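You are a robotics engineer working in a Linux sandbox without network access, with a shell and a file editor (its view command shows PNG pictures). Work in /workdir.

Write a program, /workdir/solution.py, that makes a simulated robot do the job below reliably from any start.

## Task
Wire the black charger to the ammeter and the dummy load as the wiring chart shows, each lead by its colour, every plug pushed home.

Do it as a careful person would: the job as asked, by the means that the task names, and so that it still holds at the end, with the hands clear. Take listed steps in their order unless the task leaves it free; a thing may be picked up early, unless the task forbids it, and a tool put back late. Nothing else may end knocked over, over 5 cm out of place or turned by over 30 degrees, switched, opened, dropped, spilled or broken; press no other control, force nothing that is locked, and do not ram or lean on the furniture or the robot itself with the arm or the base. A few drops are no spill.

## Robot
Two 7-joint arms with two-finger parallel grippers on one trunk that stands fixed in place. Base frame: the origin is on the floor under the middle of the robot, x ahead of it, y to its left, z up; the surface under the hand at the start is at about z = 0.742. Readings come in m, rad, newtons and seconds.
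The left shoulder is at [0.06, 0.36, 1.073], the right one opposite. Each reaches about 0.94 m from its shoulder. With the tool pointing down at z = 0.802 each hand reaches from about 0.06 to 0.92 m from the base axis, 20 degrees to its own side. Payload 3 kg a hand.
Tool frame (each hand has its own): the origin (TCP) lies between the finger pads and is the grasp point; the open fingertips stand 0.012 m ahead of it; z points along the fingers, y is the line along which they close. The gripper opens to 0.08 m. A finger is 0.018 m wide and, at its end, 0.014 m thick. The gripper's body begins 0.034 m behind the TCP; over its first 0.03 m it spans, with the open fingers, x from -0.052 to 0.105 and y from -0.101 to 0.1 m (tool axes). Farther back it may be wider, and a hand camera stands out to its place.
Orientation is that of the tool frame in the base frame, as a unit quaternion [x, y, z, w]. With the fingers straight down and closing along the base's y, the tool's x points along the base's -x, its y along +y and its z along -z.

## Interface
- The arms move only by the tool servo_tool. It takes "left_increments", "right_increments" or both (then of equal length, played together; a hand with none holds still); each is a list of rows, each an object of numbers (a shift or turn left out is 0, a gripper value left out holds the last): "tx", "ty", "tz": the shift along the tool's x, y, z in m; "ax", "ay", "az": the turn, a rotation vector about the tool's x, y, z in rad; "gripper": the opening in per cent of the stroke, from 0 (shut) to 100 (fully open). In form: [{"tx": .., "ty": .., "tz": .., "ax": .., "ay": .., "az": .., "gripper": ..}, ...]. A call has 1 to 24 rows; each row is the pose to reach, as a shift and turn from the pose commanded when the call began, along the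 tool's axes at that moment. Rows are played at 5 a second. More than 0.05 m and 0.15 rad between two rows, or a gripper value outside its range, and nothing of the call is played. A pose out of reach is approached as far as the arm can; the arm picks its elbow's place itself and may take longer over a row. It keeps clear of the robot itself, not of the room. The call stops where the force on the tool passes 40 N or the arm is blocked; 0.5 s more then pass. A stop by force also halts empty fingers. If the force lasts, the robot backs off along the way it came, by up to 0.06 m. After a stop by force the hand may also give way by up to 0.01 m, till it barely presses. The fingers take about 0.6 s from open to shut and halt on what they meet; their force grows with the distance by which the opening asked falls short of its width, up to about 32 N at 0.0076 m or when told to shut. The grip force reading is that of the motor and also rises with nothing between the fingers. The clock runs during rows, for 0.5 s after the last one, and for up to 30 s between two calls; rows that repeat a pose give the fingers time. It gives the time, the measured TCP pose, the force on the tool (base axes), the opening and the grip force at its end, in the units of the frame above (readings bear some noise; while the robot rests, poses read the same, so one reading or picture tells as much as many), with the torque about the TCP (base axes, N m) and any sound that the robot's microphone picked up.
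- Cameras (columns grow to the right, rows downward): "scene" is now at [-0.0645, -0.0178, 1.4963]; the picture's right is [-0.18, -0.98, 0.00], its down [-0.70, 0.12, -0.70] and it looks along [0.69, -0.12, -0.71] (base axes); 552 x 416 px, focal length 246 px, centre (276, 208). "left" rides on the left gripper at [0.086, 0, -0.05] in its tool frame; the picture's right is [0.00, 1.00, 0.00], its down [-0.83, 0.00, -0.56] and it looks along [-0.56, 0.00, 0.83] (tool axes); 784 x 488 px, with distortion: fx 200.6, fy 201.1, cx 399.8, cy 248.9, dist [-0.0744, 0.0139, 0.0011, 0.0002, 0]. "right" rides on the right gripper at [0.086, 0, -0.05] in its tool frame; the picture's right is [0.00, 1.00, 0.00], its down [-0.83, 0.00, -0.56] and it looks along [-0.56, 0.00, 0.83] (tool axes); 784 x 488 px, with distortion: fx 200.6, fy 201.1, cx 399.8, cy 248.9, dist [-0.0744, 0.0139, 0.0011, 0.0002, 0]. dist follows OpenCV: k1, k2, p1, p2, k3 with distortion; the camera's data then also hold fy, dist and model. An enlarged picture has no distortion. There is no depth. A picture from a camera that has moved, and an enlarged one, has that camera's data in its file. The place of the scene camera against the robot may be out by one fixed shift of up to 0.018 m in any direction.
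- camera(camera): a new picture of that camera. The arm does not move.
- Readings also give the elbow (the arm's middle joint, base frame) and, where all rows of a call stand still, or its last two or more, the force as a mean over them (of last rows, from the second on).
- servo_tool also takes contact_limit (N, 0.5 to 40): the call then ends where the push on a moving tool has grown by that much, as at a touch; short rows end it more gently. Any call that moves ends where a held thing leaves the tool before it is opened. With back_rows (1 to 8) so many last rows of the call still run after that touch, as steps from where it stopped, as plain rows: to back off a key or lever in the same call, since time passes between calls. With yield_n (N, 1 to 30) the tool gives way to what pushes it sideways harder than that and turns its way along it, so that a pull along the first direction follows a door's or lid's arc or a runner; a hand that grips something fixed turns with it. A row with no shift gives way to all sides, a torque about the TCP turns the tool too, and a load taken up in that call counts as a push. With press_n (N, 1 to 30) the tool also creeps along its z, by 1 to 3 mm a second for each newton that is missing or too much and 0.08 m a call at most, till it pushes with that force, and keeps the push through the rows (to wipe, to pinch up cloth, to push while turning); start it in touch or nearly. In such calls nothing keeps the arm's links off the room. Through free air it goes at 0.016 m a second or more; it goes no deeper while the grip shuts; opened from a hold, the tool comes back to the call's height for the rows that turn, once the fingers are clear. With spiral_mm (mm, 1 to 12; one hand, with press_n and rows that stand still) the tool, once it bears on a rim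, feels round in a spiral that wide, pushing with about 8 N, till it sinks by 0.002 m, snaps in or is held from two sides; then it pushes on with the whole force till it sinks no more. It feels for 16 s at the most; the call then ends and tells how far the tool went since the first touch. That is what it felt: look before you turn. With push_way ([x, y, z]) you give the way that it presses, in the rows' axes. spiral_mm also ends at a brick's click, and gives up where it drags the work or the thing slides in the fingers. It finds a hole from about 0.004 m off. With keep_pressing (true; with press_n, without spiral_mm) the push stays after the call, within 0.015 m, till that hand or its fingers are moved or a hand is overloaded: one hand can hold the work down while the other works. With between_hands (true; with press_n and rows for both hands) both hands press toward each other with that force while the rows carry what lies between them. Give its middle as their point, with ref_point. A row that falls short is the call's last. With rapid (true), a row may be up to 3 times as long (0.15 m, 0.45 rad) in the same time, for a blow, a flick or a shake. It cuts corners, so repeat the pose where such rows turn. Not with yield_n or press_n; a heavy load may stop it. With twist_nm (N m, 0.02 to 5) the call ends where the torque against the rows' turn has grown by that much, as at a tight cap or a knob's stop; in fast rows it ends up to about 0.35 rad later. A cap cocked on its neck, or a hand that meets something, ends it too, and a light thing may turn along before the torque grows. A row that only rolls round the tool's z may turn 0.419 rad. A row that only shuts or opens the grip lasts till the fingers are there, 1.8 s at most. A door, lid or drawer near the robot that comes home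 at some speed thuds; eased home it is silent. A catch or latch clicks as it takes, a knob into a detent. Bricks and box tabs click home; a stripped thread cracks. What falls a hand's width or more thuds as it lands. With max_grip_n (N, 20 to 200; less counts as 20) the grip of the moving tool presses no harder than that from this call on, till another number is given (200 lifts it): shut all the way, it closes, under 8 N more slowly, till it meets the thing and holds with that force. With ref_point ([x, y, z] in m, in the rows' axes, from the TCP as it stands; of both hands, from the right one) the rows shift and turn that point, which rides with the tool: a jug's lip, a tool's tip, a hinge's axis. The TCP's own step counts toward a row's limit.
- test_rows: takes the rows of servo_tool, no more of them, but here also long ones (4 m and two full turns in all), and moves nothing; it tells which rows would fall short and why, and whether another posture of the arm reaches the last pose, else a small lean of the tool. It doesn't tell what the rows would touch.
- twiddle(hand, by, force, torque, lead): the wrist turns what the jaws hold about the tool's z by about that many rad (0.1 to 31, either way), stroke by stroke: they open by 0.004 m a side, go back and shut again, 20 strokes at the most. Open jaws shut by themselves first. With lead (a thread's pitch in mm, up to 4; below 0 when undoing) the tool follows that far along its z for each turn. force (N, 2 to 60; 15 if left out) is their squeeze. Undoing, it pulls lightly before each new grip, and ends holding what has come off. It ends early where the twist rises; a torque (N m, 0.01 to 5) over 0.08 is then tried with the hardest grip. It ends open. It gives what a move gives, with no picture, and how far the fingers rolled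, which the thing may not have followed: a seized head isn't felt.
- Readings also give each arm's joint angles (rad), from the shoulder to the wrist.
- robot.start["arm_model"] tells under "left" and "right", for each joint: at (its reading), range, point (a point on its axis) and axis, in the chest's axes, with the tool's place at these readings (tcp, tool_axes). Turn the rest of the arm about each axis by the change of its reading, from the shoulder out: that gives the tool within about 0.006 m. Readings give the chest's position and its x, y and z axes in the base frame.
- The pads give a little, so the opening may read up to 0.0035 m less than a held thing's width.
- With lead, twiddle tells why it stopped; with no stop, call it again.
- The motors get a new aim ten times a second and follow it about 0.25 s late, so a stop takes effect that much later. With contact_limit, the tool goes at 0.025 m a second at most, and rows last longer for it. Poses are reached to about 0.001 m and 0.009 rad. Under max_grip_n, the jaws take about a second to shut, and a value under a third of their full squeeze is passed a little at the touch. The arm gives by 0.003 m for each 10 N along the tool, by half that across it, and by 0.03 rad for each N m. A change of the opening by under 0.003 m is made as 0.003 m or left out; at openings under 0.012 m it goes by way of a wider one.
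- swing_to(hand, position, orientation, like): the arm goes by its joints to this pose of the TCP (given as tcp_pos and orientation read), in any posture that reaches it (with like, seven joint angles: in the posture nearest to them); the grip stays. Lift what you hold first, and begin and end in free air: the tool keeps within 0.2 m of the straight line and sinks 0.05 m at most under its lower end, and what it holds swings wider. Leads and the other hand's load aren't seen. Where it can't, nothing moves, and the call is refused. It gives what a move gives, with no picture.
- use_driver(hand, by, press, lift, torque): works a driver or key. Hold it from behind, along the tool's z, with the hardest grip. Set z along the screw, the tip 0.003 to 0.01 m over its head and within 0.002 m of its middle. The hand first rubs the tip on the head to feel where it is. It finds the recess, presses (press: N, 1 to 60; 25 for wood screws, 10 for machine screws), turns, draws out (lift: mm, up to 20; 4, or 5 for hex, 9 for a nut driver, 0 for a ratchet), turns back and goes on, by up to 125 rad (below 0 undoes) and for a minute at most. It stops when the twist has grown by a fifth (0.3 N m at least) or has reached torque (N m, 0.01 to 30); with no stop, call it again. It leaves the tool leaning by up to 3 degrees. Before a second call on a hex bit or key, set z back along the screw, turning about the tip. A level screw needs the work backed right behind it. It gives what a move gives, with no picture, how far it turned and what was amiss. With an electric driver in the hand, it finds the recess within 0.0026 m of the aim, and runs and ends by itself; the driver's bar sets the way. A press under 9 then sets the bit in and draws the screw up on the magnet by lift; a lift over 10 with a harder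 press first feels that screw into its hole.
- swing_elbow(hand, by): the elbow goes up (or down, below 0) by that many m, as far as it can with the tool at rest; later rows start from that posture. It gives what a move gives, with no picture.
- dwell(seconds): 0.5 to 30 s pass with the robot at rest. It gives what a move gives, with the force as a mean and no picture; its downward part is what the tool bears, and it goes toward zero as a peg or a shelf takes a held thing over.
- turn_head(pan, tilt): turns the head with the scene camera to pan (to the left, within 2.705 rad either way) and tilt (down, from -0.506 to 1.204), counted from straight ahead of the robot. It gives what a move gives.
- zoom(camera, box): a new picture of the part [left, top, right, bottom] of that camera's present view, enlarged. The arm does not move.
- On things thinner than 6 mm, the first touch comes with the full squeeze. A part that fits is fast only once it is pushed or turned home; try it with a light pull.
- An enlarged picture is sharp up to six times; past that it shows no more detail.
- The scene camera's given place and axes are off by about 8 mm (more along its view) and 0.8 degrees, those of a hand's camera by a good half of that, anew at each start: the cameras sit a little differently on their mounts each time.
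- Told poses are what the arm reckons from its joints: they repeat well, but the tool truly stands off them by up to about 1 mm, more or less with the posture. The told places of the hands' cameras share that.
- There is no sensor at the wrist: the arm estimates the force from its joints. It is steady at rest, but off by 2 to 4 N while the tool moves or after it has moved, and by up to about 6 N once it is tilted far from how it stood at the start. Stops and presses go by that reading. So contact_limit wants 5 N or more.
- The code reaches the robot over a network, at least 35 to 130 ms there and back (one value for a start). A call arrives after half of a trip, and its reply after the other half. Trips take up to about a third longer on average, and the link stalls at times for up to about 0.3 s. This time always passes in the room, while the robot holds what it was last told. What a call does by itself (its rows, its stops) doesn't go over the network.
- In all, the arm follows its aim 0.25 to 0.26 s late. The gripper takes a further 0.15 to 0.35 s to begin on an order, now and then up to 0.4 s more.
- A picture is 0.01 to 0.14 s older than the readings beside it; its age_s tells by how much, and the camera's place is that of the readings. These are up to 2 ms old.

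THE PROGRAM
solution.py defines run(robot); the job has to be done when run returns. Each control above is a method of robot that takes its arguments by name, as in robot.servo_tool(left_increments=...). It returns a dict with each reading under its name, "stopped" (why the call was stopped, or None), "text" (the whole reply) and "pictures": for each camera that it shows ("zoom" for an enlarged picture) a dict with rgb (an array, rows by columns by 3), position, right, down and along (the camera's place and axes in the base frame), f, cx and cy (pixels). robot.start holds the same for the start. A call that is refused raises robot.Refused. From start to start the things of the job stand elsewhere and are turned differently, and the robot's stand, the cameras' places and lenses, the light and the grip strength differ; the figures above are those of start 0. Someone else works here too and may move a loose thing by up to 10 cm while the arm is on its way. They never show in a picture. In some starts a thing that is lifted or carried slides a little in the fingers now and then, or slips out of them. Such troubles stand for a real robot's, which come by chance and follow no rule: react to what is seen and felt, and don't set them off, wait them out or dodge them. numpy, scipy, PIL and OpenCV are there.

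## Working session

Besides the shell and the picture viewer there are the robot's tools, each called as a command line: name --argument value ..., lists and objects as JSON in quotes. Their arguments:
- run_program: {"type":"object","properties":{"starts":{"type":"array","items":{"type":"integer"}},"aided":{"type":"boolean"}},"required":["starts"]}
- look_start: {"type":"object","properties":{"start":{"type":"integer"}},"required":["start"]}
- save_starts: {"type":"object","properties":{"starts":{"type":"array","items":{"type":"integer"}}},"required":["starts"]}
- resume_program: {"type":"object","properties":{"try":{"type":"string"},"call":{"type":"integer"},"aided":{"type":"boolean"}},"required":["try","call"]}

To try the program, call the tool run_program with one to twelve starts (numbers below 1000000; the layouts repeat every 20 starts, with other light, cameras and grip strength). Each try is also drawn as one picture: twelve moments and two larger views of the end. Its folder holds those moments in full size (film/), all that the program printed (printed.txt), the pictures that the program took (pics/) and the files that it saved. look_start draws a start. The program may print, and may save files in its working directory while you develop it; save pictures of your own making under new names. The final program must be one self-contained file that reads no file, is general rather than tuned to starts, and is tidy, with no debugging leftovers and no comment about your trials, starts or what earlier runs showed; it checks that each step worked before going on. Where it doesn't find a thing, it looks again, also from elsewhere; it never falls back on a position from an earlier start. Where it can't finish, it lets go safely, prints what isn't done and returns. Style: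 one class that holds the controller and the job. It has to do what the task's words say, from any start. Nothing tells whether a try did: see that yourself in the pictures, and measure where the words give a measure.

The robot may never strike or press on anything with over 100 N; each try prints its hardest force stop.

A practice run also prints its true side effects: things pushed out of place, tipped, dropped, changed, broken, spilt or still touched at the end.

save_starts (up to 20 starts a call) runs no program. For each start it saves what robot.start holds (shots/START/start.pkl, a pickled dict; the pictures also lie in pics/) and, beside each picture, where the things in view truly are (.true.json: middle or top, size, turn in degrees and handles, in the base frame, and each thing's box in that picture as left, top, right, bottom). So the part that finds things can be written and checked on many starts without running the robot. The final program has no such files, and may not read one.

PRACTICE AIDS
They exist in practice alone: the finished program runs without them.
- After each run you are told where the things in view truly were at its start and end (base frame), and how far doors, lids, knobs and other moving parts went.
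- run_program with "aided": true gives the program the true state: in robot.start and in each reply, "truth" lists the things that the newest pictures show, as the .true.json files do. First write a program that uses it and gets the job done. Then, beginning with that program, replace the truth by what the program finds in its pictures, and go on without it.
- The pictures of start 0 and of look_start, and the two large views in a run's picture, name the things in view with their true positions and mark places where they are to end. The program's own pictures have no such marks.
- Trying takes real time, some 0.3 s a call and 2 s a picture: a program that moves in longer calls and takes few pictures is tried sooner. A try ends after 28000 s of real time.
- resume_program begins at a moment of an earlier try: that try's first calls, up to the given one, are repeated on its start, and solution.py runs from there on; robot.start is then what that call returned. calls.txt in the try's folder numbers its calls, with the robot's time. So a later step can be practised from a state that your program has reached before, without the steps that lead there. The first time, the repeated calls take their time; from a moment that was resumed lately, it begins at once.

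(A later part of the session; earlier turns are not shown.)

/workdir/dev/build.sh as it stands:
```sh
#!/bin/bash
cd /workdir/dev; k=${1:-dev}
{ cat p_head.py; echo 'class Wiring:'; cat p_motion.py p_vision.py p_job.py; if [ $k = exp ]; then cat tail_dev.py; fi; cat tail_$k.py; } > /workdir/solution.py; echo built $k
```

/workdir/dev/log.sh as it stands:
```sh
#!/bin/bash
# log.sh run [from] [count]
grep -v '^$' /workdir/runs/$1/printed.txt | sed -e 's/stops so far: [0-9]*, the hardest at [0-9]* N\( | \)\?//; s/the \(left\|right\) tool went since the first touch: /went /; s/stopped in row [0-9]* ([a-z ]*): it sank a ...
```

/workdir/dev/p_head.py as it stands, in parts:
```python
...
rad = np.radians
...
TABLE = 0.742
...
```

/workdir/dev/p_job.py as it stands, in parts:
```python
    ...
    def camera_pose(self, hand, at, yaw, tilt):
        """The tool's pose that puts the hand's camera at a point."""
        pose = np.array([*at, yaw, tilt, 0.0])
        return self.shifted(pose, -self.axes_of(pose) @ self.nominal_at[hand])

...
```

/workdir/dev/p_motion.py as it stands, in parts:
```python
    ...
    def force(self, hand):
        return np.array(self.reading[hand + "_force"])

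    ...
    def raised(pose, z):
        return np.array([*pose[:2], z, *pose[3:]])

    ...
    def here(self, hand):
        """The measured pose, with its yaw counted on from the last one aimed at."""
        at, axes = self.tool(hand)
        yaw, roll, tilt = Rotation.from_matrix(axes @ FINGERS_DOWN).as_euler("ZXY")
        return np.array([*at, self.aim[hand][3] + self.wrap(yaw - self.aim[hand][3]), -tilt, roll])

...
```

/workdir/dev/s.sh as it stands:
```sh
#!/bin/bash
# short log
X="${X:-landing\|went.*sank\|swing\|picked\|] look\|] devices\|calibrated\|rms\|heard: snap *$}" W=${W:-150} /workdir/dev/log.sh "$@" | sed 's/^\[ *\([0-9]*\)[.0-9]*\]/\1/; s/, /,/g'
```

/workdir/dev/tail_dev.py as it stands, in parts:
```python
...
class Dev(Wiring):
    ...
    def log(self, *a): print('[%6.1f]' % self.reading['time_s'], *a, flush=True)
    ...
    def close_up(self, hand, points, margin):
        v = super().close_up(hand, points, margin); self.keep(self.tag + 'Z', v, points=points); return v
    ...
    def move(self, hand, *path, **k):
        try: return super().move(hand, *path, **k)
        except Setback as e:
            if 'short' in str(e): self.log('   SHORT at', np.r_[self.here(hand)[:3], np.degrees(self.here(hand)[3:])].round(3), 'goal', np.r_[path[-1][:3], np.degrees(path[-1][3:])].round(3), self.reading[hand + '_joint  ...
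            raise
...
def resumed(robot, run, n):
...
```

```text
truly, at the start (base frame, m): red test lead middle [0.405, -0.127, 0.744]; red banana plug middle [0.392, 0.023, 0.748], turned -93.0 degrees; red banana plug middle [0.438, 0.02, 0.748], turned -95.0 degrees; black test lead middle [0.59, -0.233, 0.744]; black banana plug middle [0.509, -0.106, 0.748], turned -72.0 degrees; black banana plug middle [0.551, -0.088, 0.748], turned -74.0 degrees; yellow test lead middle [0.62, 0.239, 0.744]; yellow banana plug middle [0.508, 0.138, 0.748], turned -129.0 degrees; yellow banana plug middle [0.544, 0.109, 0.748], turned -130.0 degrees; green test lead middle [0.497, 0.398, 0.744]; green banana plug middle [0.498, 0.247, 0.748], turned -88.0 degrees; green banana plug middle [0.544, 0.255, 0.748], turned -84.0 degrees; tested charger middle [0.725, 0.246, 0.786], turned -86.0 degrees; brown return box left back ear middle [0.593, -0.349, 0.741], turned to 0.0 degrees (shut 90.0, open 0.0); brown return box left lid wing middle [0.659, -0.36, 0.741], turned to 0.0 degrees (shut 90.0, open 0.0); nut spinner middle [0.556, 0.452, 0.758], turned 1.0 degrees
truly, at the end (base frame, m): red test lead middle [0.474, 0.13, 0.759]; red banana plug middle [0.59, 0.189, 0.784], turned 85.0 degrees; red banana plug middle [0.643, 0.099, 0.784], turned -88.0 degrees; black test lead middle [0.544, 0.04, 0.763]; black banana plug middle [0.643, -0.144, 0.784], turned 112.0 degrees; black banana plug middle [0.586, 0.232, 0.784], turned -88.0 degrees; yellow test lead middle [0.528, -0.008, 0.755]; yellow banana plug middle [0.643, -0.056, 0.784], turned 162.0 degrees; yellow banana plug middle [0.643, 0.051, 0.784], turned -77.0 degrees; green test lead middle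 [0.509, 0.078, 0.76]; green banana plug middle [0.643, -0.1, 0.784], turned -158.0 degrees; green banana plug middle [0.584, 0.276, 0.784], turned 77.0 degrees; brown return box inner wall middle [0.414, -0.45, 0.741], turned to 0.0 degrees (shut 90.0, open 0.0); brown return box right front ear middle [0.456, -0.551, 0.741], turned to -0.0 degrees (shut 90.0, open 0.0); brown return box wall top middle [0.436, -0.45, 0.741], turned to 0.0 degrees (shut 90.0, open 0.0); blue bus bar middle [0.479, 0.556, 0.755], turned 91.0 degrees
truly, parts that move: brown return box left back ear turns from 90 (shut) to 0 (open) degrees: 0 at the start, 0 to 0 on the way, 0 at the end; brown return box left lid wing turns from 90 (shut) to 0 (open) degrees: 0 at the start, 0 to 0 on the way, 0 at the end; brown return box left side turns from 90 (shut) to 0 (open) degrees: 0 at the start, 0 to 0 on the way, 0 at the end; brown return box inner wall turns from 90 (shut) to 0 (open) degrees: 0 at the start, 0 to 0 on the way, 0 at the end; brown return box wall top turns from 90 (shut) to 0 (open) degrees: -0 at the start, -0 to -0 on the way, 0 at the end; brown return box right front ear turns from 90 (shut) to 0 (open) degrees: -0 at the start, -0 to -0 on the way, -0 at the end; brown return box front wall turns from 90 (shut) to 0 (open) degrees: -0 at the start, -0 to -0 on the way, -0 at the end; brown return box left front ear turns from 90 (shut) to 0 (open) degrees: -0 at the start, -0 to -0 on the way, -0 at the end



























































































































































































































































































































































































































































































































































































































































































































































































































































































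




































































































































































































































































































































































































































































































































































































































































































































































































































































































































































































































































































































































































































































































































































































































































































































































































































































































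end

start 53: the program ran to its end; ended at 1148 s after 492 calls; force stops 0; side effects: none; picture: runs/041_start53/film.png
truly, at the start (base frame, m): red test lead middle [0.408, -0.208, 0.744]; red banana plug middle [0.405, -0.058, 0.748], turned -96.0 degrees; red banana plug middle [0.45, -0.064, 0.748], turned -99.0 degrees; black test lead middle [0.58, -0.167, 0.744]; black banana plug middle [0.588, -0.033, 0.748], turned -76.0 degrees; black banana plug middle [0.633, -0.024, 0.748], turned -83.0 degrees; yellow test lead middle [0.67, 0.213, 0.744]; yellow banana plug middle [0.578, 0.094, 0.748], turned -119.0 degrees; yellow banana plug middle [0.618, 0.072, 0.748], turned -119.0 degrees; green test lead middle [0.384, 0.171, 0.744]; green banana plug middle [0.4, 0.021, 0.748], turned -34.0 degrees; green banana plug middle [0.445, 0.033, 0.748], turned -43.0 degrees; brown return box left side middle [0.526, -0.399, 0.741], turned to 0.0 degrees (shut 90.0, open 0.0); brown return box left back ear middle [0.593, -0.4, 0.741], turned to 0.0 degrees (shut 90.0, open 0.0); brown return box left front ear middle [0.457, -0.4, 0.741], turned to -0.0 degrees (shut 90.0, open 0.0); tested charger middle [0.836, 0.211, 0.785], turned -81.0 degrees
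truly, at the end (base frame, m): red test lead middle [0.551, 0.056, 0.762]; red banana plug middle [0.643, 0.049, 0.783], turned -148.0 degrees; red banana plug middle [0.707, 0.142, 0.784], turned 99.0 degrees; black test lead middle [0.568, 0.006, 0.762]; black banana plug middle [0.699, 0.186, 0.784], turned 96.0 degrees; black banana plug middle [0.643, -0.194, 0.784], turned -98.0 degrees; yellow test lead middle [0.524, -0.078, 0.759]; yellow banana plug middle [0.643, -0.106, 0.784], turned 92.0 degrees; yellow banana plug middle [0.643, 0.001, 0.784], turned -116.0 degrees; green test lead middle [0.563, 0.042, 0.764]; green banana plug middle [0.643, -0.15, 0.784], turned -84.0 degrees; green banana plug middle [0.693, 0.229, 0.784], turned -167.0 degrees; brown return box inner wall middle [0.413, -0.5, 0.741], turned to 0.0 degrees (shut 90.0, open 0.0); brown return box wall top middle [0.435, -0.5, 0.741], turned to -0.0 degrees (shut 90.0, open 0.0); brown return box front wall middle [0.458, -0.5, 0.741], turned to -0.0 degrees (shut 90.0, open 0.0); blue bus bar middle [0.48, 0.505, 0.755], turned 93.0 degrees
truly, parts that move: brown return box left side turns from 90 (shut) to 0 (open) degrees: 0 at the start, 0 to 0 on the way, 0 at the end; brown return box left back ear turns from 90 (shut) to 0 (open) degrees: 0 at the start, 0 to 0 on the way, 0 at the end; brown return box left front ear turns from 90 (shut) to 0 (open) degrees: -0 at the start, -0 to -0 on the way, -0 at the end; brown return box inner wall turns from 90 (shut) to 0 (open) degrees: 0 at the start, 0 to 0 on the way, 0 at the end; brown return box wall top turns from 90 (shut) to 0 (open) degrees: -0 at the start, -0 to -0 on the way, -0 at the end; brown return box front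 wall turns from 90 (shut) to 0 (open) degrees: -0 at the start, -0 to -0 on the way, -0 at the end; brown return box right front ear turns from 90 (shut) to 0 (open) degrees: -0 at the start, -0 to -0 on the way, -0 at the end; brown return box left lid wing turns from 90 (shut) to 0 (open) degrees: 0 at the start, 0 to 0 on the way, 0 at the end


































































































































































































































































































































































































































































































































































































































































































































































































































































































































































































































































































































































































































































































































































































































































































































































































































































































































































































































































































































































































































































































































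





























































































































































































































































































































































































































































end

start 56: the program ran to its end; ended at 1131 s after 510 calls; force stops 0; side effects: none; picture: runs/041_start56/film.png
truly, at the start (base frame, m): red test lead middle [0.438, -0.224, 0.743]; red banana plug middle [0.486, -0.081, 0.748], turned -166.0 degrees; red banana plug middle [0.526, -0.102, 0.748], turned -168.0 degrees; black test lead middle [0.636, -0.234, 0.744]; black banana plug middle [0.636, -0.111, 0.748], turned -62.0 degrees; black banana plug middle [0.677, -0.091, 0.748], turned -71.0 degrees; yellow test lead middle [0.645, 0.176, 0.744]; yellow banana plug middle [0.603, 0.031, 0.748], turned -97.0 degrees; yellow banana plug middle [0.649, 0.025, 0.748], turned -98.0 degrees; green test lead middle [0.419, 0.211, 0.741]; green banana plug middle [0.486, 0.076, 0.748], turned -48.0 degrees; green banana plug middle [0.523, 0.103, 0.748], turned 19.0 degrees; nut spinner middle [0.599, 0.362, 0.757], turned 0.0 degrees; tested charger middle [0.776, 0.192, 0.786], turned -72.0 degrees; brown return box left side middle [0.576, -0.449, 0.741], turned to 0.0 degrees (shut 90.0, open 0.0); brown return box left front ear middle [0.507, -0.449, 0.741], turned to -0.0 degrees (shut 90.0, open 0.0)
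truly, at the end (base frame, m): red test lead middle [0.544, 0.014, 0.76]; red banana plug middle [0.693, -0.001, 0.784], turned -89.0 degrees; red banana plug middle [0.66, 0.101, 0.784], turned -52.0 degrees; black test lead middle [0.569, -0.061, 0.761]; black banana plug middle [0.645, 0.143, 0.784], turned 89.0 degrees; black banana plug middle [0.693, -0.244, 0.783], turned 165.0 degrees; yellow test lead middle [0.552, -0.092, 0.757]; yellow banana plug middle [0.693, -0.156, 0.784], turned -38.0 degrees; yellow banana plug middle [0.693, -0.049, 0.784], turned -71.0 degrees; green test lead middle [0.558, -0.024, 0.761]; green banana plug middle [0.692, -0.2, 0.784], turned 85.0 degrees; green banana plug middle [0.631, 0.185, 0.784], turned -56.0 degrees; brown return box inner wall middle [0.463, -0.55, 0.741], turned to 0.0 degrees (shut 90.0, open 0.0); brown return box wall top middle [0.485, -0.55, 0.741], turned to -0.0 degrees (shut 90.0, open 0.0); brown return box front wall middle [0.508, -0.55, 0.741], turned to -0.0 degrees (shut 90.0, open 0.0); brown return box left front ear middle [0.507, -0.449, 0.741], turned to -0.0 degrees (shut 90.0, open 0.0)
truly, parts that move: brown return box left side turns from 90 (shut) to 0 (open) degrees: 0 at the start, 0 to 0 on the way, 0 at the end; brown return box left front ear turns from 90 (shut) to 0 (open) degrees: -0 at the start, -0 to -0 on the way, -0 at the end; brown return box left back ear turns from 90 (shut) to 0 (open) degrees: 0 at the start, 0 to 0 on the way, 0 at the end; brown return box left lid wing turns from 90 (shut) to 0 (open) degrees: 0 at the start, 0 to 0 on the way, 0 at the end; brown return box inner wall turns from 90 (shut) to 0 (open) degrees: 0 at the start, 0 to 0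 on the way, 0 at the end; brown return box wall top turns from 90 (shut) to 0 (open) degrees: -0 at the start, -0 to -0 on the way, -0 at the end; brown return box front wall turns from 90 (shut) to 0 (open) degrees: -0 at the start, -0 to -0 on the way, -0 at the end


















































































































































































































































































































































































































































































































































































































































































































































































































































































































































































































































































































































































































































































































































































































































































































































































































































































































































































































































































































































































































































































































































































































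













































































































































































































































































































































































end

start 57: the program ran to its end; ended at 1266 s after 576 calls; force stops 0; side effects: wr red lead is still touched; wr yellow lead is still touched; wr green lead is still touched; picture: runs/041_start57/film.png
truly, at the start (base frame, m): red test lead middle [0.583, -0.265, 0.744]; red banana plug middle [0.501, -0.139, 0.748], turned -73.0 degrees; red banana plug middle [0.543, -0.121, 0.748], turned -83.0 degrees; black test lead middle [0.682, -0.237, 0.744]; black banana plug middle [0.599, -0.118, 0.748], turned -55.0 degrees; black banana plug middle [0.637, -0.092, 0.748], turned -64.0 degrees; yellow test lead middle [0.623, 0.203, 0.744]; yellow banana plug middle [0.631, 0.064, 0.748], turned -96.0 degrees; yellow banana plug middle [0.676, 0.059, 0.748], turned -93.0 degrees; green test lead middle [0.513, 0.216, 0.744]; green banana plug middle [0.488, 0.093, 0.748], turned -127.0 degrees; green banana plug middle [0.526, 0.067, 0.748], turned -120.0 degrees; nut spinner middle [0.6, 0.412, 0.757], turned 0.0 degrees; tested charger middle [0.786, 0.228, 0.786], turned -77.0 degrees; brown return box left side middle [0.576, -0.399, 0.741], turned to 0.0 degrees (shut 90.0, open 0.0); brown return box left front ear middle [0.507, -0.4, 0.741], turned to -0.0 degrees (shut 90.0, open 0.0)
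truly, at the end (base frame, m): red test lead middle [0.615, 0.072, 0.896]; red banana plug middle [0.676, 0.1, 0.784], turned 50.0 degrees; red banana plug middle [0.69, 0.049, 0.785], turned -65.0 degrees; black test lead middle [0.608, -0.043, 0.756]; black banana plug middle [0.693, -0.194, 0.784], turned -128.0 degrees; black banana plug middle [0.659, 0.141, 0.784], turned -169.0 degrees; yellow test lead middle [0.608, 0.059, 0.901]; yellow banana plug middle [0.597, 0.073, 0.777], turned 36.0 degrees; yellow banana plug middle [0.692, 0.001, 0.784], turned 93.0 degrees; green test lead middle [0.596, 0.071, 0.902]; green banana plug middle [0.572, 0.059, 0.77], turned 72.0 degrees; green banana plug middle [0.634, 0.072, 0.761], turned 136.0 degrees; brown return box inner wall middle [0.463, -0.5, 0.741], turned to 0.0 degrees (shut 90.0, open 0.0); brown return box wall top middle [0.485, -0.5, 0.741], turned to -0.0 degrees (shut 90.0, open 0.0); brown return box front wall middle [0.508, -0.5, 0.741], turned to -0.0 degrees (shut 90.0, open 0.0); brown return box right front ear middle [0.507, -0.6, 0.741], turned to -0.0 degrees (shut 90.0, open 0.0)
truly, parts that move: brown return box left side turns from 90 (shut) to 0 (open) degrees: 0 at the start, 0 to 0 on the way, 0 at the end; brown return box left front ear turns from 90 (shut) to 0 (open) degrees: -0 at the start, -0 to -0 on the way, -0 at the end; brown return box left back ear turns from 90 (shut) to 0 (open) degrees: 0 at the start, 0 to 0 on the way, 0 at the end; brown return box inner wall turns from 90 (shut) to 0 (open) degrees: 0 at the start, 0 to 0 on the way, 0 at the end; brown return box wall top turns from 90 (shut) to 0 (open) degrees: -0 at the start, -0 to -0 on the way,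 -0 at the end; brown return box front wall turns from 90 (shut) to 0 (open) degrees: -0 at the start, -0 to -0 on the way, -0 at the end; brown return box right front ear turns from 90 (shut) to 0 (open) degrees: -0 at the start, -0 to -0 on the way, -0 at the end; brown return box left lid wing turns from 90 (shut) to 0 (open) degrees: 0 at the start, 0 to 0 on the way, 0 at the end




























































































































































































































































































































































































































































































































































































































































































































































































































































































































































































































































































































































































































































































































































































































































































































































































































































































































































































































































































































































































































































































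



































































































































































































































































































































































































































































































end
```

```bash
cd /workdir; export X='landing\|went.*sank\|swing\|picked\|] devices\|calibrated\|rms\|heard: snap *|* *@\| hold \|WIDTH 0.002\|^end'; W=170 dev/s.sh 041_start57
```

```text
43 look 0 r(0.497,-0.130,114|0.07 e2) r(0.539,-0.111,113|0.08 e1) y(0.630,0.053,-95|0.06 e1) y(0.675,0.048,-95|0.06 e1) b(0.632,-0.083,122|0.18 e1) b(0.596,-0.109,120|
43 MOVE rake yellow left c1.16 [[0.652,0.056,-0,12,0],[0.571,0.154,-0,12,0]] v16 stuck yyb 3s
73 look 0 r(0.497,-0.130,114|0.07 e2) r(0.539,-0.111,114|0.08 e1) y(0.675,0.048,-95|0.06 e1) y(0.560,0.098,-94|0.08 e0) b(0.632,-0.082,122|0.17 e1) b(0.596,-0.109,12
80 MOVE relay black left c0.38 [[0.602,-0.12,-59,8,0],[0.519,-0.048,-114,8,0]] v20 stuck yb 8s
122 look 0 r(0.539,-0.111,114|0.08 e1) r(0.497,-0.131,114|0.10 e2) y(0.675,0.048,-95|0.06 e1) y(0.561,0.098,-94|0.09 e1) b(0.633,-0.082,120|0.18 e2) b(0.527,-0.037,7
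129 MOVE rake black right c0.78 [[0.665,-0.102,0,20,0],[0.627,-0.102,0,20,0]] v25 stuck yb 6s
155 look 0 r(0.539,-0.111,113|0.06 e1) r(0.497,-0.130,114|0.17 e2) y(0.675,0.048,-94|0.06 e1) y(0.560,0.098,-94|0.09 e1) b(0.600,-0.076,116|0.10 e2) b(0.524,-0.036,8
164 MOVE relay yellow left c0.96 [[0.561,0.115,-94,8,0],[0.607,0.144,0,8,0]] v29 stuck y 8s
Trying again: other leads lie over the yellow plug
174 look 0 r(0.539,-0.111,114|0.08 e1) r(0.497,-0.130,114|0.18 e1) y(0.675,0.048,-95|0.06 e1) y(0.560,0.098,-94|0.09 e1) b(0.601,-0.076,114|0.25 e3) b(0.525,-0.037,8
174 MOVE rake yellow left c3.99 [[0.538,0.153,13,12,0],[0.576,0.129,13,12,0]] v34 stuck y 3s
205 look 0 r(0.539,-0.111,113|0.07 e1) r(0.497,-0.130,114|0.18 e1) y(0.575,0.081,-113|0.06 e1) y(0.675,0.048,-95|0.06 e1) b(0.601,-0.076,115|0.22 e2) b(0.525,-0.037,
205 MOVE wire yellow left load c2.23 [[0.583,0.1,-114,22,0],[0.684,-0.106,0,22,0]] v38 stuck y 5s
Trying again: other leads lie over the yellow plug
221 look 0 r(0.539,-0.111,113|0.08 e1) r(0.497,-0.130,115|0.17 e2) y(0.575,0.081,-114|0.05 e1) y(0.675,0.048,-95|0.07 e1) b(0.601,-0.076,114|0.22 e2) b(0.526,-0.037,
221 MOVE rake yellow left c4.14 [[0.575,0.131,13,12,0],[0.587,0.079,13,12,0]] v43 stuck y 2s
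236 * TOUCH row 6 @rake
250 look 0 r(0.539,-0.111,113|0.07 e1) r(0.497,-0.130,115|0.18 e2) y(0.580,0.060,-112|0.05 e0) y(0.675,0.048,-95|0.07 e1) b(0.601,-0.076,114|0.24 e3) b(0.525,-0.037,
258 MOVE wire black right load c1.78 [[0.522,-0.058,82,27,0],[0.683,-0.194,0,27,0]] v47 stuck y 6s
295 INSERT True [ 1.4 -0.2 -0.6] 11/1@-3.7 16/2@-2.6 18/1@1.4 -0/-2@1.4
307 look 0 r(0.497,-0.130,114|0.05 e2) r(0.539,-0.111,113|0.06 e1) y(0.580,0.060,-113|0.06 e1) y(0.675,0.048,-94|0.06 e1) b(0.605,-0.073,99|0.09 e1) g(0.482,0.084,-1
307 MOVE rake black right c0.74 [[0.635,-0.105,0,12,0],[0.6,-0.089,0,12,0]] v53 stuck yb 3s
340 look 0 r(0.497,-0.130,114|0.06 e2) r(0.540,-0.111,113|0.06 e1) y(0.580,0.060,-113|0.05 e1) y(0.675,0.048,-95|0.06 e1) b(0.580,-0.072,102|0.14 e1) g(0.482,0.084,-
340 MOVE wire black right charger c1.97 [[0.584,-0.094,102,27,0],[0.641,0.193,13,27,0]] v57 stuck y 5s
386 INSERT True [1. 0.8 0.8] 10/2@-3.8 19/4@-2.9 15/-2@1.1 1/-4@1.1 3/-2@1.0
398 look 0 r(0.541,-0.033,83|0.04 e1) r(0.542,-0.109,107|0.18 e1) y(0.675,0.048,-95|0.06 e1) y(0.580,0.060,-112|0.08 e1) g(0.482,0.084,-125|0.07 e1) g(0.513,0.064,-1
398 MOVE wire red right charger c1.73 [[0.538,-0.055,83,27,0],[0.651,0.15,13,27,0]] v64 stuck y 5s
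Trying again: the plug has slid too far in the fingers
440 * TOUCH row 3 @recover
459 look 0 r(0.565,0.175,30|0.05 e1) r(0.540,-0.111,129|0.07 e1) y(0.675,0.048,-94|0.06 e1) y(0.580,0.060,-112|0.07 e0) g(0.482,0.085,-125|0.07 e1) g(0.513,0.064,-16
467 MOVE wire red left charger c0.83 [[0.547,0.164,31,27,0],[0.65,0.15,13,27,0]] v71 stuck y 8s
502 INSERT True [ 0. 0.6 -0.1] 10/-1@-4.0 8/-2@0.1 2/2@0.0
514 look 0 r(0.566,-0.093,80|0.04 e1) y(0.675,0.048,-95|0.06 e1) y(0.580,0.060,-112|0.08 e1) g(0.482,0.083,-125|0.04 e1) g(0.513,0.063,-167|0.24 e1)
521 MOVE tow yellow right c7.01 [[0.585,0.072,67,8,0],[0.509,-0.394,70,8,0],[0.549,-0.174,70,8,0]] v78 stuck y 5s
Trying again: other leads lie over the yellow plug
531 look 0 r(0.565,-0.093,80|0.05 e1) y(0.675,0.048,-94|0.06 e1) y(0.580,0.060,-111|0.08 e1) g(0.482,0.084,-125|0.08 e1) g(0.513,0.064,-169|0.28 e1) [([0.786,0.228,
531 MOVE tow yellow right c6.98 [[0.585,0.072,68,8,0],[0.509,-0.394,70,8,0],[0.549,-0.174,70,8,0]] v83 stuck y 2s
630 CHARGER moved [ 0.6 -3. ] 0.3
630 look 0 r(0.568,-0.093,77|0.05 e2) y(0.581,-0.186,-108|0.05 e1) y(0.614,0.096,21|0.10 e1) g(0.539,0.034,-120|0.06 e2) g(0.482,0.084,-126|0.08 e1) [([0.787,0.225,
638 MOVE rake yellow left c3.56 [[0.583,0.116,14,12,0],[0.599,0.05,14,12,0]] v88 stuck 8s
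646 * TOUCH row 6 @reach_down
650 * TOUCH row 8 @rake
665 look 0 r(0.568,-0.093,75|0.05 e1) y(0.625,0.055,-8|0.05 e1) y(0.581,-0.186,-109|0.05 e1) g(0.482,0.083,-125|0.04 e1) g(0.550,0.021,-113|0.07 e1)
672 MOVE wire red right ammeter c1.79 [[0.562,-0.115,76,31,0],[0.682,0.047,-0,31,6]] v92 stuck 7s
714 INSERT True [1.1 1. 0.2] 9/1@-3.5 8/2@1.0 3/-0@1.1
730 look 0 y(0.625,0.055,-8|0.05 e0) y(0.586,-0.186,-97|0.05 e1) g(0.550,0.022,-112|0.08 e2) g(0.482,0.084,-126|0.08 e1) [([0.787,0.225,0.786],-77.0)]
742 MOVE wire green left charger c1.94 [[0.558,0.042,-112,27,0],[0.631,0.233,14,27,0]] v98 stuck 11s
778 INSERT True [0.6 0.6 0.1] 11/-2@-3.1 9/0@0.6 2/1@0.6
803 look 0 y(0.586,-0.180,-91|0.06 e0) y(0.609,0.087,-78|0.14 e2) g(0.482,0.083,-125|0.33 e1)
803 MOVE rake yellow left c1.18 [[0.626,0.114,14,12,0],[0.574,0.102,14,12,0]] v105 stuck y 4s
834 look 0 y(0.586,-0.180,-91|0.06 e0) y(0.559,0.086,-116|0.07 e2) g(0.482,0.083,-125|0.35 e1)
834 MOVE wire green left load c4.46 [[0.495,0.101,-126,27,0],[0.683,-0.15,0,27,0]] v109 stuck 2s
Trying again: other leads lie over the green plug
859 look 0 y(0.586,-0.180,-91|0.05 e1) y(0.559,0.087,-116|0.06 e2) g(0.482,0.083,-125|0.20 e0)
859 MOVE draw green left c1.29 [[0.481,0.236,-69,8,0],[0.46,0.323,-69,8,0]] v114 stuck 3s
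892 look 0 y(0.580,-0.159,-85|0.06 e0) y(0.560,0.086,-115|0.07 e1) g(0.495,0.151,-96|0.11 e1)
892 MOVE wire green left load c3.82 [[0.498,0.172,-96,27,0],[0.683,-0.15,0,27,0]] v118 stuck 2s
Trying again: other leads lie over the green plug
910 look 0 y(0.580,-0.159,-85|0.06 e1) y(0.560,0.086,-115|0.07 e1) g(0.495,0.151,-96|0.11 e1)
910 MOVE draw green left c1.05 [[0.467,0.273,-57,8,0],[0.45,0.346,-57,8,0]] v123 stuck 3s
941 look 0 y(0.562,0.102,-97|0.05 e1) y(0.557,-0.099,-88|0.07 e1) g(0.489,0.198,-98|0.15 e1)
941 MOVE wire green left load c4.25 [[0.492,0.22,-99,27,0],[0.683,-0.15,0,27,0]] v127 stuck 2s
996 INSERT True [0.4 0.2 0.6] 11/-3@-3.3 9/-3@0.5 -1/5@0.4 0/1@0.4
1008 look 0 y(0.555,-0.098,-101|0.07 e1) y(0.594,0.094,-71|0.11 e1)
1008 MOVE rake yellow left c1.56 [[0.592,0.157,14,12,0],[0.565,0.104,14,12,0]] v133 stuck y 3s
1019 * TOUCH row 6 @reach_down
1049 look 0 y(0.555,-0.097,-101|0.08 e1) y(0.561,0.060,-100|0.12 e1)
1049 MOVE wire yellow left ammeter c1.51 [[0.565,0.082,-100,27,0],[0.683,0.001,-0,27,0]] v137 stuck 2s
1089 INSERT True [1. 0.2 0.7] 11/-1@-3.3 7/1@1.0 3/1@1.0
1105 look 0 y(0.555,-0.098,-101|0.10 e1)
1105 MOVE wire yellow left load c2.42 [[0.56,-0.076,-102,27,0],[0.683,-0.106,0,27,0]] v143 stuck 2s
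1138 * TOUCH row 14 @carry
Trying again: a cable is caught
1144 * TOUCH row 4 @recover
1153 * TOUCH row 4 @let_go
1156 * TOUCH row 2 @lift_clear
1158 * TOUCH row 3 @lift_clear
1159 * TOUCH row 2 @lift_clear
1160 * TOUCH row 14 @lift_clear
1164 * TOUCH row 1 @lift_clear
1165 LOW after lift [ 0.5368 -0.1009 0.8694] [ 3.2 -2.2 -5.2]
1165 * TOUCH row 2 @travel
Trying again: the left arm TOUCH row 2; the commanded pose now lies on the row's line,as far along as the tool got
1170 * TOUCH row 2 @let_go
1172 * TOUCH row 2 @lift_clear
1173 * TOUCH row 4 @lift_clear
1174 * TOUCH row 1 @lift_clear
1176 * TOUCH row 8 @lift_clear
1178 * TOUCH row 2 @lift_clear
1179 LOW after lift [ 0.5241 -0.0911 0.8796] [ 1.5 -0.5 -6.2]
1179 * TOUCH row 3 @travel
Trying again: the left arm TOUCH row 3; the commanded pose now lies on the row's line,as far along as the tool got
1184 * TOUCH row 2 @let_go
1186 * TOUCH row 1 @lift_clear
1187 * TOUCH row 5 @lift_clear
1189 * TOUCH row 1 @lift_clear
1190 * TOUCH row 6 @lift_clear
1192 * TOUCH row 2 @lift_clear
1193 LOW after lift [ 0.5129 -0.0778 0.8887] [ 1.3 0.3 -5.1]
1193 * TOUCH row 4 @travel
Trying again: the left arm TOUCH row 4; the commanded pose now lies on the row's line,as far along as the tool got
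1199 * TOUCH row 2 @let_go
1201 * TOUCH row 2 @lift_clear
1202 * TOUCH row 5 @lift_clear
1204 * TOUCH row 2 @lift_clear
1205 * TOUCH row 8 @lift_clear
1207 * TOUCH row 2 @lift_clear
1209 LOW after lift [ 0.5046 -0.0736 0.9011] [-0.6 2.7 -4.5]
1209 * heard: pop | TOUCH row 9 @travel
Trying again: the left arm TOUCH row 9; the commanded pose now lies on the row's line,as far along as the tool got
1215 * TOUCH row 2 @let_go
1217 * TOUCH row 1 @lift_clear
1218 * TOUCH row 4 @lift_clear
1219 * TOUCH row 2 @lift_clear
1220 * heard: pop @lift_clear
1224 * TOUCH row 2 @lift_clear
1226 LOW after lift [ 0.4729 -0.0336 0.8906] [ 1.8 1.8 -3.2]
1226 * TOUCH row 14 @travel
Trying again: the left arm TOUCH row 14; the commanded pose now lies on the row's line,as far along as the tool got
1234 * TOUCH row 2 @let_go
1235 * TOUCH row 1 @lift_clear
1236 * TOUCH row 6 @lift_clear
1238 * TOUCH row 1 @lift_clear
1243 * TOUCH row 4 @lift_clear
1246 LOW after lift [0.5087 0.0047 0.9233] [ 2.2 0.7 -3.5]
1246 * TOUCH row 6 @travel
Trying again: the left arm TOUCH row 6; the commanded pose now lies on the row's line,as far along as the tool got
1251 * TOUCH row 2 @let_go
1257 SHORT at [ 0.512 0.011 0.937 -152.46 7.209 -0.941] goal [ 0.586 0.223 0.974 0. -5. 0. ] [0.454,0.274,0.185,2.068,0.072,0.876,-2.075] ['look_round','look_r
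Trying again: the left arm fell short of its aim
1259 * TOUCH row 1 @let_go
1263 * TOUCH row 3 @park
Not done: the yellow lead isn't plugged into the load.
1265 END seated 7
```

View /workdir/runs/041_start57/film.png

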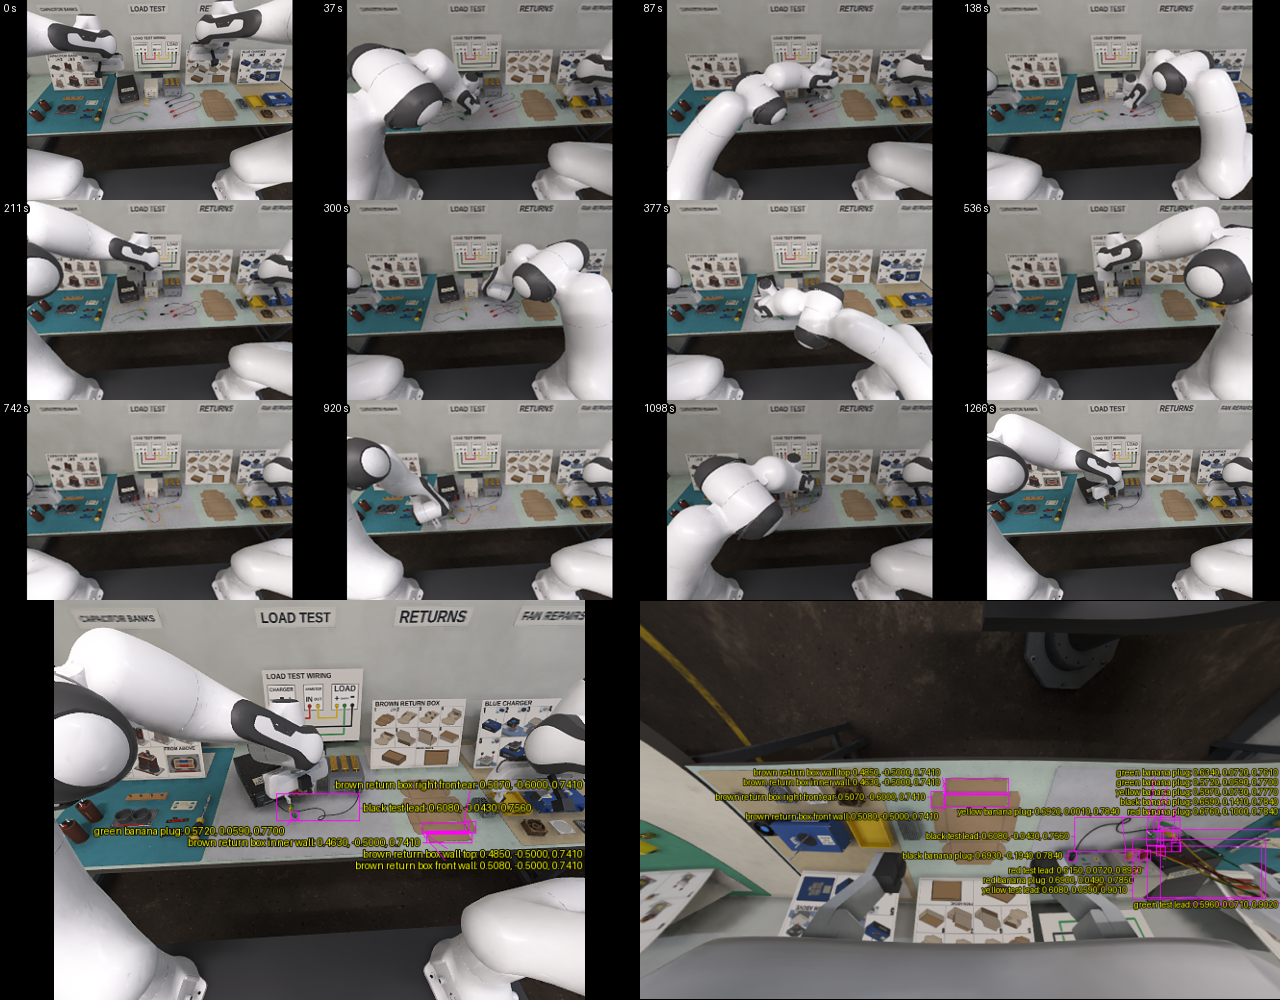

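```bash
cd /workdir/dev; ls ../runs/041_start57/v14* ../runs/041_start57/film; python3 lv.py 041_start57 2 780 141 142 143 144; grep -n -A12 '1105.*MOVE' ../runs/041_start57/printed.txt | cut -c1-220; awk '$2>1100 && $2<1170' ../runs/041_start57/calls.txt | cut -c1-200
```

```text
../runs/041_start57/v140_ovZ.pkl
../runs/041_start57/v141_ovZ.pkl
../runs/041_start57/v142_ovZ.pkl
../runs/041_start57/v143_ov.pkl
../runs/041_start57/v144_pickZ.pkl

../runs/041_start57/film:
00_0s.png
01_37s.png
02_87s.png
03_138s.png
04_211s.png
05_300s.png
06_377s.png
07_536s.png
08_742s.png
09_920s.png
10_1098s.png
11_1266s.png
129:[1105.6] MOVE wire yellow left load c2.42 [[0.56, -0.076, -102.0, 27.0, 0.0], [0.683, -0.106, 0.0, 27.0, 0.0]] v143 stuck  2s
130-[1121.4]   landing 0.035 clutter 0.08 thr 0.02
131-[1138.8]   picked err [0.7 0.2] hold [ 22.1119 -12.9     27.0588] w 0.0122 grip 30.6
132-[1138.8]    * stopped in row 14 (left hand): the force on the tool changed by as much as was asked @carry
133-Trying again: a cable is caught
134-[1144.2]    * stopped in row 4 (left hand): the force on the tool changed by as much as was asked @recover
135-[1153.4]    * stopped in row 4 (left hand): the force on the tool changed by as much as was asked @let_go
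136-[1156.3]    * stopped in row 2 (left hand): the force on the tool changed by as much as was asked @lift_clear
137-[1158.0]    * stopped in row 3 (left hand): the force on the tool changed by as much as was asked @lift_clear
138-[1159.2]    * stopped in row 2 (left hand): the force on the tool changed by as much as was asked @lift_clear
139-[1160.7]    * stopped in row 14 (left hand): the force on the tool changed by as much as was asked @lift_clear
140-[1164.0]    * stopped in row 1 (left hand): the force on the tool changed by as much as was asked @lift_clear
141-[1165.5]   LOW after lift [ 0.5368 -0.1009  0.8694] [ 3.2 -2.2 -5.2]
501 1105.6 s servo_tool
502 1105.6 s zoom
503 1106.0 s zoom
504 1106.1 s zoom
505 1106.2 s camera
506 1108.5 s test_rows
507 1121.4 s servo_tool
508 1121.4 s zoom
509 1126.6 s servo_tool
510 1128.4 s servo_tool
511 1129.4 s servo_tool
512 1130.3 s servo_tool
513 1132.1 s servo_tool
514 1134.4 s servo_tool
515 1135.8 s servo_tool
516 1138.8 s servo_tool
517 1144.2 s servo_tool
518 1144.3 s test_rows
519 1147.5 s servo_tool
520 1152.2 s servo_tool
521 1153.4 s servo_tool
522 1156.3 s servo_tool
523 1158.0 s servo_tool
524 1159.2 s servo_tool
525 1160.7 s servo_tool
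526 1164.0 s servo_tool
527 1165.5 s servo_tool
528 1169.2 s servo_tool
```

View /workdir/pics/s.png

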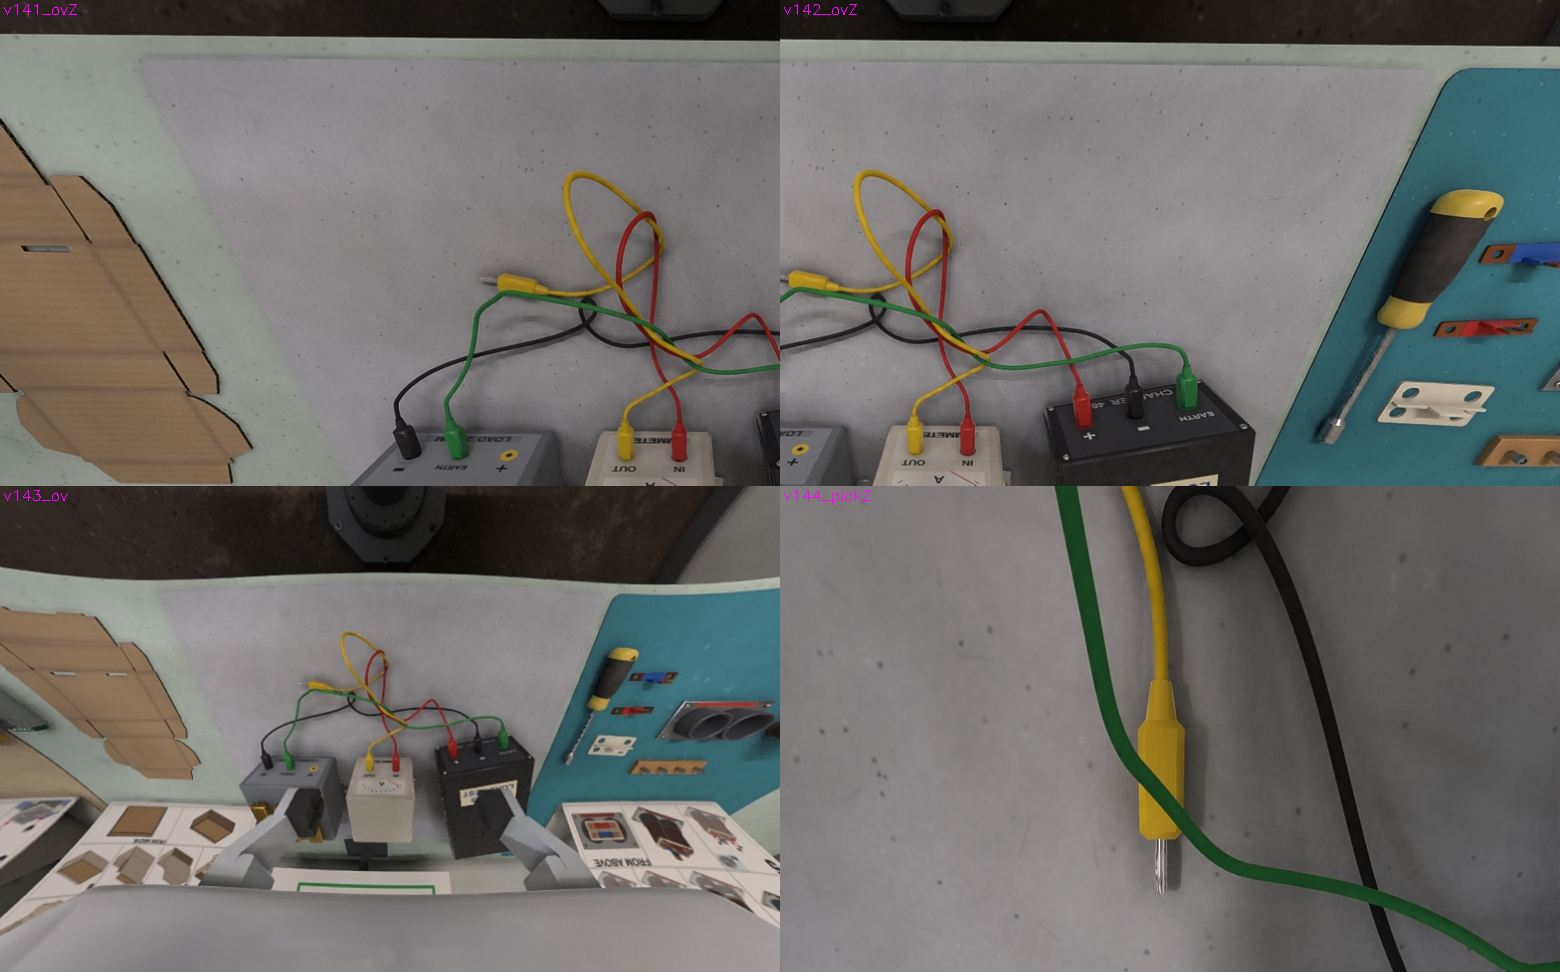

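```bash
cd /workdir; for f in runs/03[5678]_*/printed.txt runs/041_*/printed.txt; do n=$(grep -c '@lift_clear\|@let_go\|@travel\|@park\|cable is caught' $f); [ $n -gt 0 ] && echo $f $n $(grep -c 'cable is caught' $f) $(grep -c '@lift_clear' $f); done; python3 - <<'E'
import cv2,numpy as np
a=cv2.imread('/workdir/runs/041_start57/film/11_1266s.png'); print(a.shape)
b=cv2.imread('/workdir/runs/041_start57/film/10_1098s.png')
h,w=a.shape[:2]
c=lambda i:cv2.resize(i[int(.25*h):int(.65*h),int(.3*w):int(.7*w)],None,fx=780/(.4*w),fy=780/(.4*w),interpolation=cv2.INTER_CUBIC)
cv2.imwrite('/workdir/pics/s.png',np.hstack([c(a),c(b)]))
E
ls pics | head -50; ls runs/041_start57/pics | tail -5
```

```text
runs/035_start9/printed.txt 2 1 1
runs/036_start33/printed.txt 1 1 0
runs/036_start34/printed.txt 6 1 4
runs/037_start37/printed.txt 5 0 4
runs/038_start32/printed.txt 1 1 0
runs/041_start57/printed.txt 45 1 29
(400, 640, 3)
h4.txt
holds.pkl
ov.png
s.png
s1.png
sheet0.png
sheet1.png
557_zoom.png
558_left.json
558_left.png
561_zoom.json
561_zoom.png
```

View /workdir/pics/s.png

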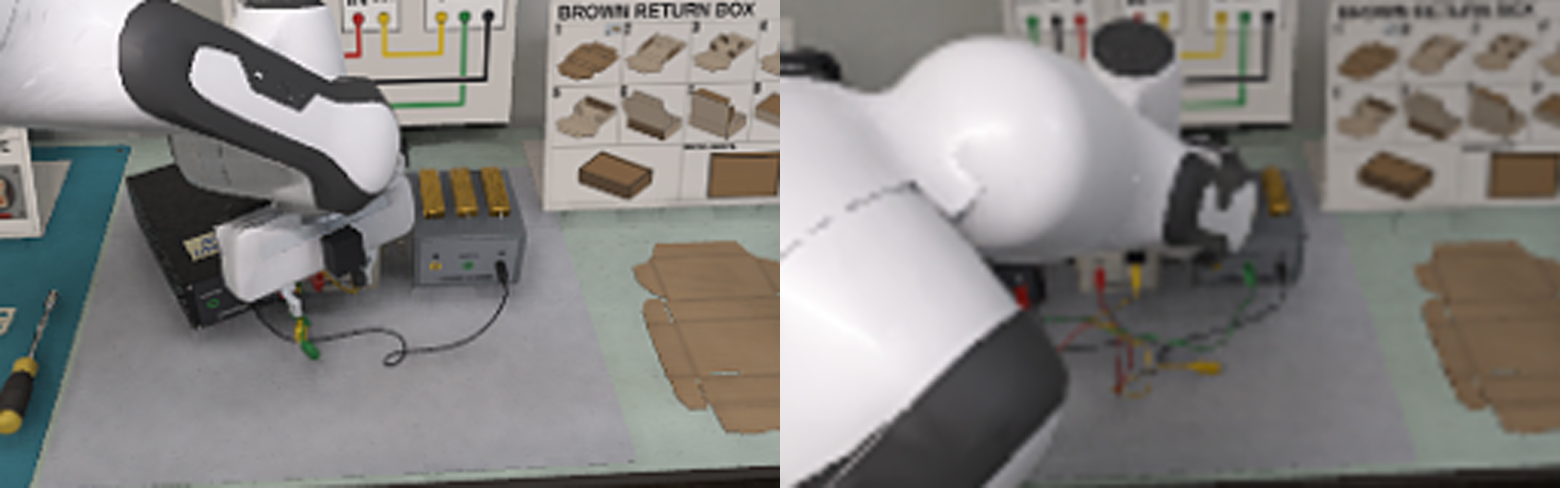

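```bash
cd /workdir/dev; cat > tail_exp.py <<'E'

def peek(j, at=(0.33, -0.16, 0.13), yaw=30, tilt=40):
    p = j.camera_pose('right', (at[0], at[1], TABLE + at[2]), rad(yaw), rad(tilt))
    if np.abs(j.here('right') - p).max() > 0.02: j.move('right', j.raised(p, 1.0), p)
    j.tag = 'peek'; j.close_up('right', j.here('left')[:3] + [0, 0.03, 0.03], 0.1)
    j.log('left at', j.here('left')[:3], np.degrees(j.here('left')[3:]), j.force('left'))

@guarded
def run(robot):
    j = resumed(robot, '041_start57', 144)
    peek(j)
    peek(j, (0.3, 0.02, 0.12), -10, 40)
E
./build.sh exp
```

```text
built exp
```

resume_program --try "041_start57" --call 517 --aided true

```text
start 57: the program ran to its end; ended at 1147 s after 3 calls; force stops 0; side effects: wr yellow lead a is still touched; wr red lead is still touched; wr yellow lead is still touched; wr green lead is still touched; picture: runs/042_start57/film.png
truly, at the start (base frame, m): red test lead middle [0.583, -0.265, 0.744]; red banana plug middle [0.501, -0.139, 0.748], turned -73.0 degrees; red banana plug middle [0.543, -0.121, 0.748], turned -83.0 degrees; black test lead middle [0.682, -0.237, 0.744]; black banana plug middle [0.599, -0.118, 0.748], turned -55.0 degrees; black banana plug middle [0.637, -0.092, 0.748], turned -64.0 degrees; yellow test lead middle [0.623, 0.203, 0.744]; yellow banana plug middle [0.631, 0.064, 0.748], turned -96.0 degrees; yellow banana plug middle [0.676, 0.059, 0.748], turned -93.0 degrees; green test lead middle [0.513, 0.216, 0.744]; green banana plug middle [0.488, 0.093, 0.748], turned -127.0 degrees; green banana plug middle [0.526, 0.067, 0.748], turned -120.0 degrees; nut spinner middle [0.6, 0.412, 0.757], turned 0.0 degrees; tested charger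 middle [0.786, 0.228, 0.786], turned -77.0 degrees; brown return box left side middle [0.576, -0.399, 0.741], turned to 0.0 degrees (shut 90.0, open 0.0); brown return box left front ear middle [0.507, -0.4, 0.741], turned to -0.0 degrees (shut 90.0, open 0.0)
truly, at the end (base frame, m): red test lead middle [0.564, 0.034, 0.81]; red banana plug middle [0.693, 0.049, 0.784], turned -92.0 degrees; black test lead middle [0.608, -0.019, 0.757]; black banana plug middle [0.693, -0.194, 0.784], turned -126.0 degrees; black banana plug middle [0.654, 0.175, 0.784], turned 132.0 degrees; yellow test lead middle [0.549, -0.005, 0.83]; yellow banana plug middle [0.614, -0.08, 0.828], turned 21.0 degrees; yellow banana plug middle [0.693, 0.001, 0.784], turned 119.0 degrees; green test lead middle [0.591, 0.015, 0.829]; green banana plug middle [0.693, -0.149, 0.784], turned 138.0 degrees; green banana plug middle [0.64, 0.216, 0.784], turned -85.0 degrees; brown return box left side middle [0.576, -0.399, 0.741], turned to 0.0 degrees (shut 90.0, open 0.0); brown return box left back ear middle [0.643, -0.4, 0.741], turned to 0.0 degrees (shut 90.0, open 0.0); tested charger middle [0.786, 0.217, 0.786], turned -72.0 degrees; brown return box left front ear middle [0.507, -0.4, 0.741], turned to -0.0 degrees (shut 90.0, open 0.0); brown return box left lid wing middle [0.709, -0.41, 0.741], turned to 0.0 degrees (shut 90.0, open 0.0)
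truly, parts that move: brown return box left side turns from 90 (shut) to 0 (open) degrees: 0 at the start, 0 to 0 on the way, 0 at the end; brown return box left front ear turns from 90 (shut) to 0 (open) degrees: -0 at the start, -0 to -0 on the way, -0 at the end; brown return box left back ear turns from 90 (shut) to 0 (open) degrees: 0 at the start, 0 to 0 on the way, 0 at the end; brown return box inner wall turns from 90 (shut) to 0 (open) degrees: 0 at the start, 0 to 0 on the way, 0 at the end; brown return box wall top turns from 90 (shut) to 0 (open) degrees: -0 at the start, -0 to -0 on the way, -0 at the end; brown return box front wall turns from 90 (shut) to 0 (open) degrees: -0 at the start, -0 to -0 on the way, -0 at the end; brown return box right front ear turns from 90 (shut) to 0 (open) degrees: -0 at the start, -0 to -0 on the way, -0 at the end; brown return box left lid wing turns from 90 (shut) to 0 (open) degrees: 0 at the start, 0 to 0 on the way, 0 at the end





















































































































































































































































































































































































































































































































































































































































































































































































































































































































































































































































































































































































































































































































































































































































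










































































































































































































































































































































































































































































































































































































































































































































































































































































































































































































































































































































end
```

```bash
cd /workdir; grep -v '^$' runs/042_start57/printed.txt | cut -c1-200 | head; cat runs/042_start57/calls.txt | tail -5; ls runs/042_start57; cd dev; python3 lv.py 042_start57 2 780 1
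```

```text
[1147.1]    SHORT at [ 0.411 -0.148  1.005 27.335 36.3   -0.197] goal [ 0.416 -0.111  0.888 30.    40.     0.   ] [0.504, -0.442, -0.138, 2.957, -0.77, -0.012, 0.654] ['run', 'run', 'peek']
Traceback (most recent call last):
  File "solution.py", line 1932, in run
    try: f(robot)
  File "solution.py", line 1946, in run
    peek(j)
  File "solution.py", line 1939, in peek
    if np.abs(j.here('right') - p).max() > 0.02: j.move('right', j.raised(p, 1.0), p)
  File "solution.py", line 1845, in move
    try: return super().move(hand, *path, **k)
516 1138.8 s servo_tool
517 1144.2 s servo_tool
518 1144.2 s camera
519 1144.3 s camera
520 1147.1 s servo_tool
calls.txt
film
film.png
pics
printed.txt
solution.pyTraceback (most recent call last):
  File "/workdir/dev/lv.py", line 30, in <module>
    run=sys.argv[1]; fs=[V(run,'%03d_*'%int(n))[0] for n in sys.argv[4:]]
                         ~~~~~~~~~~~~~~~~~~~~~~^^^
IndexError: list index out of range
```

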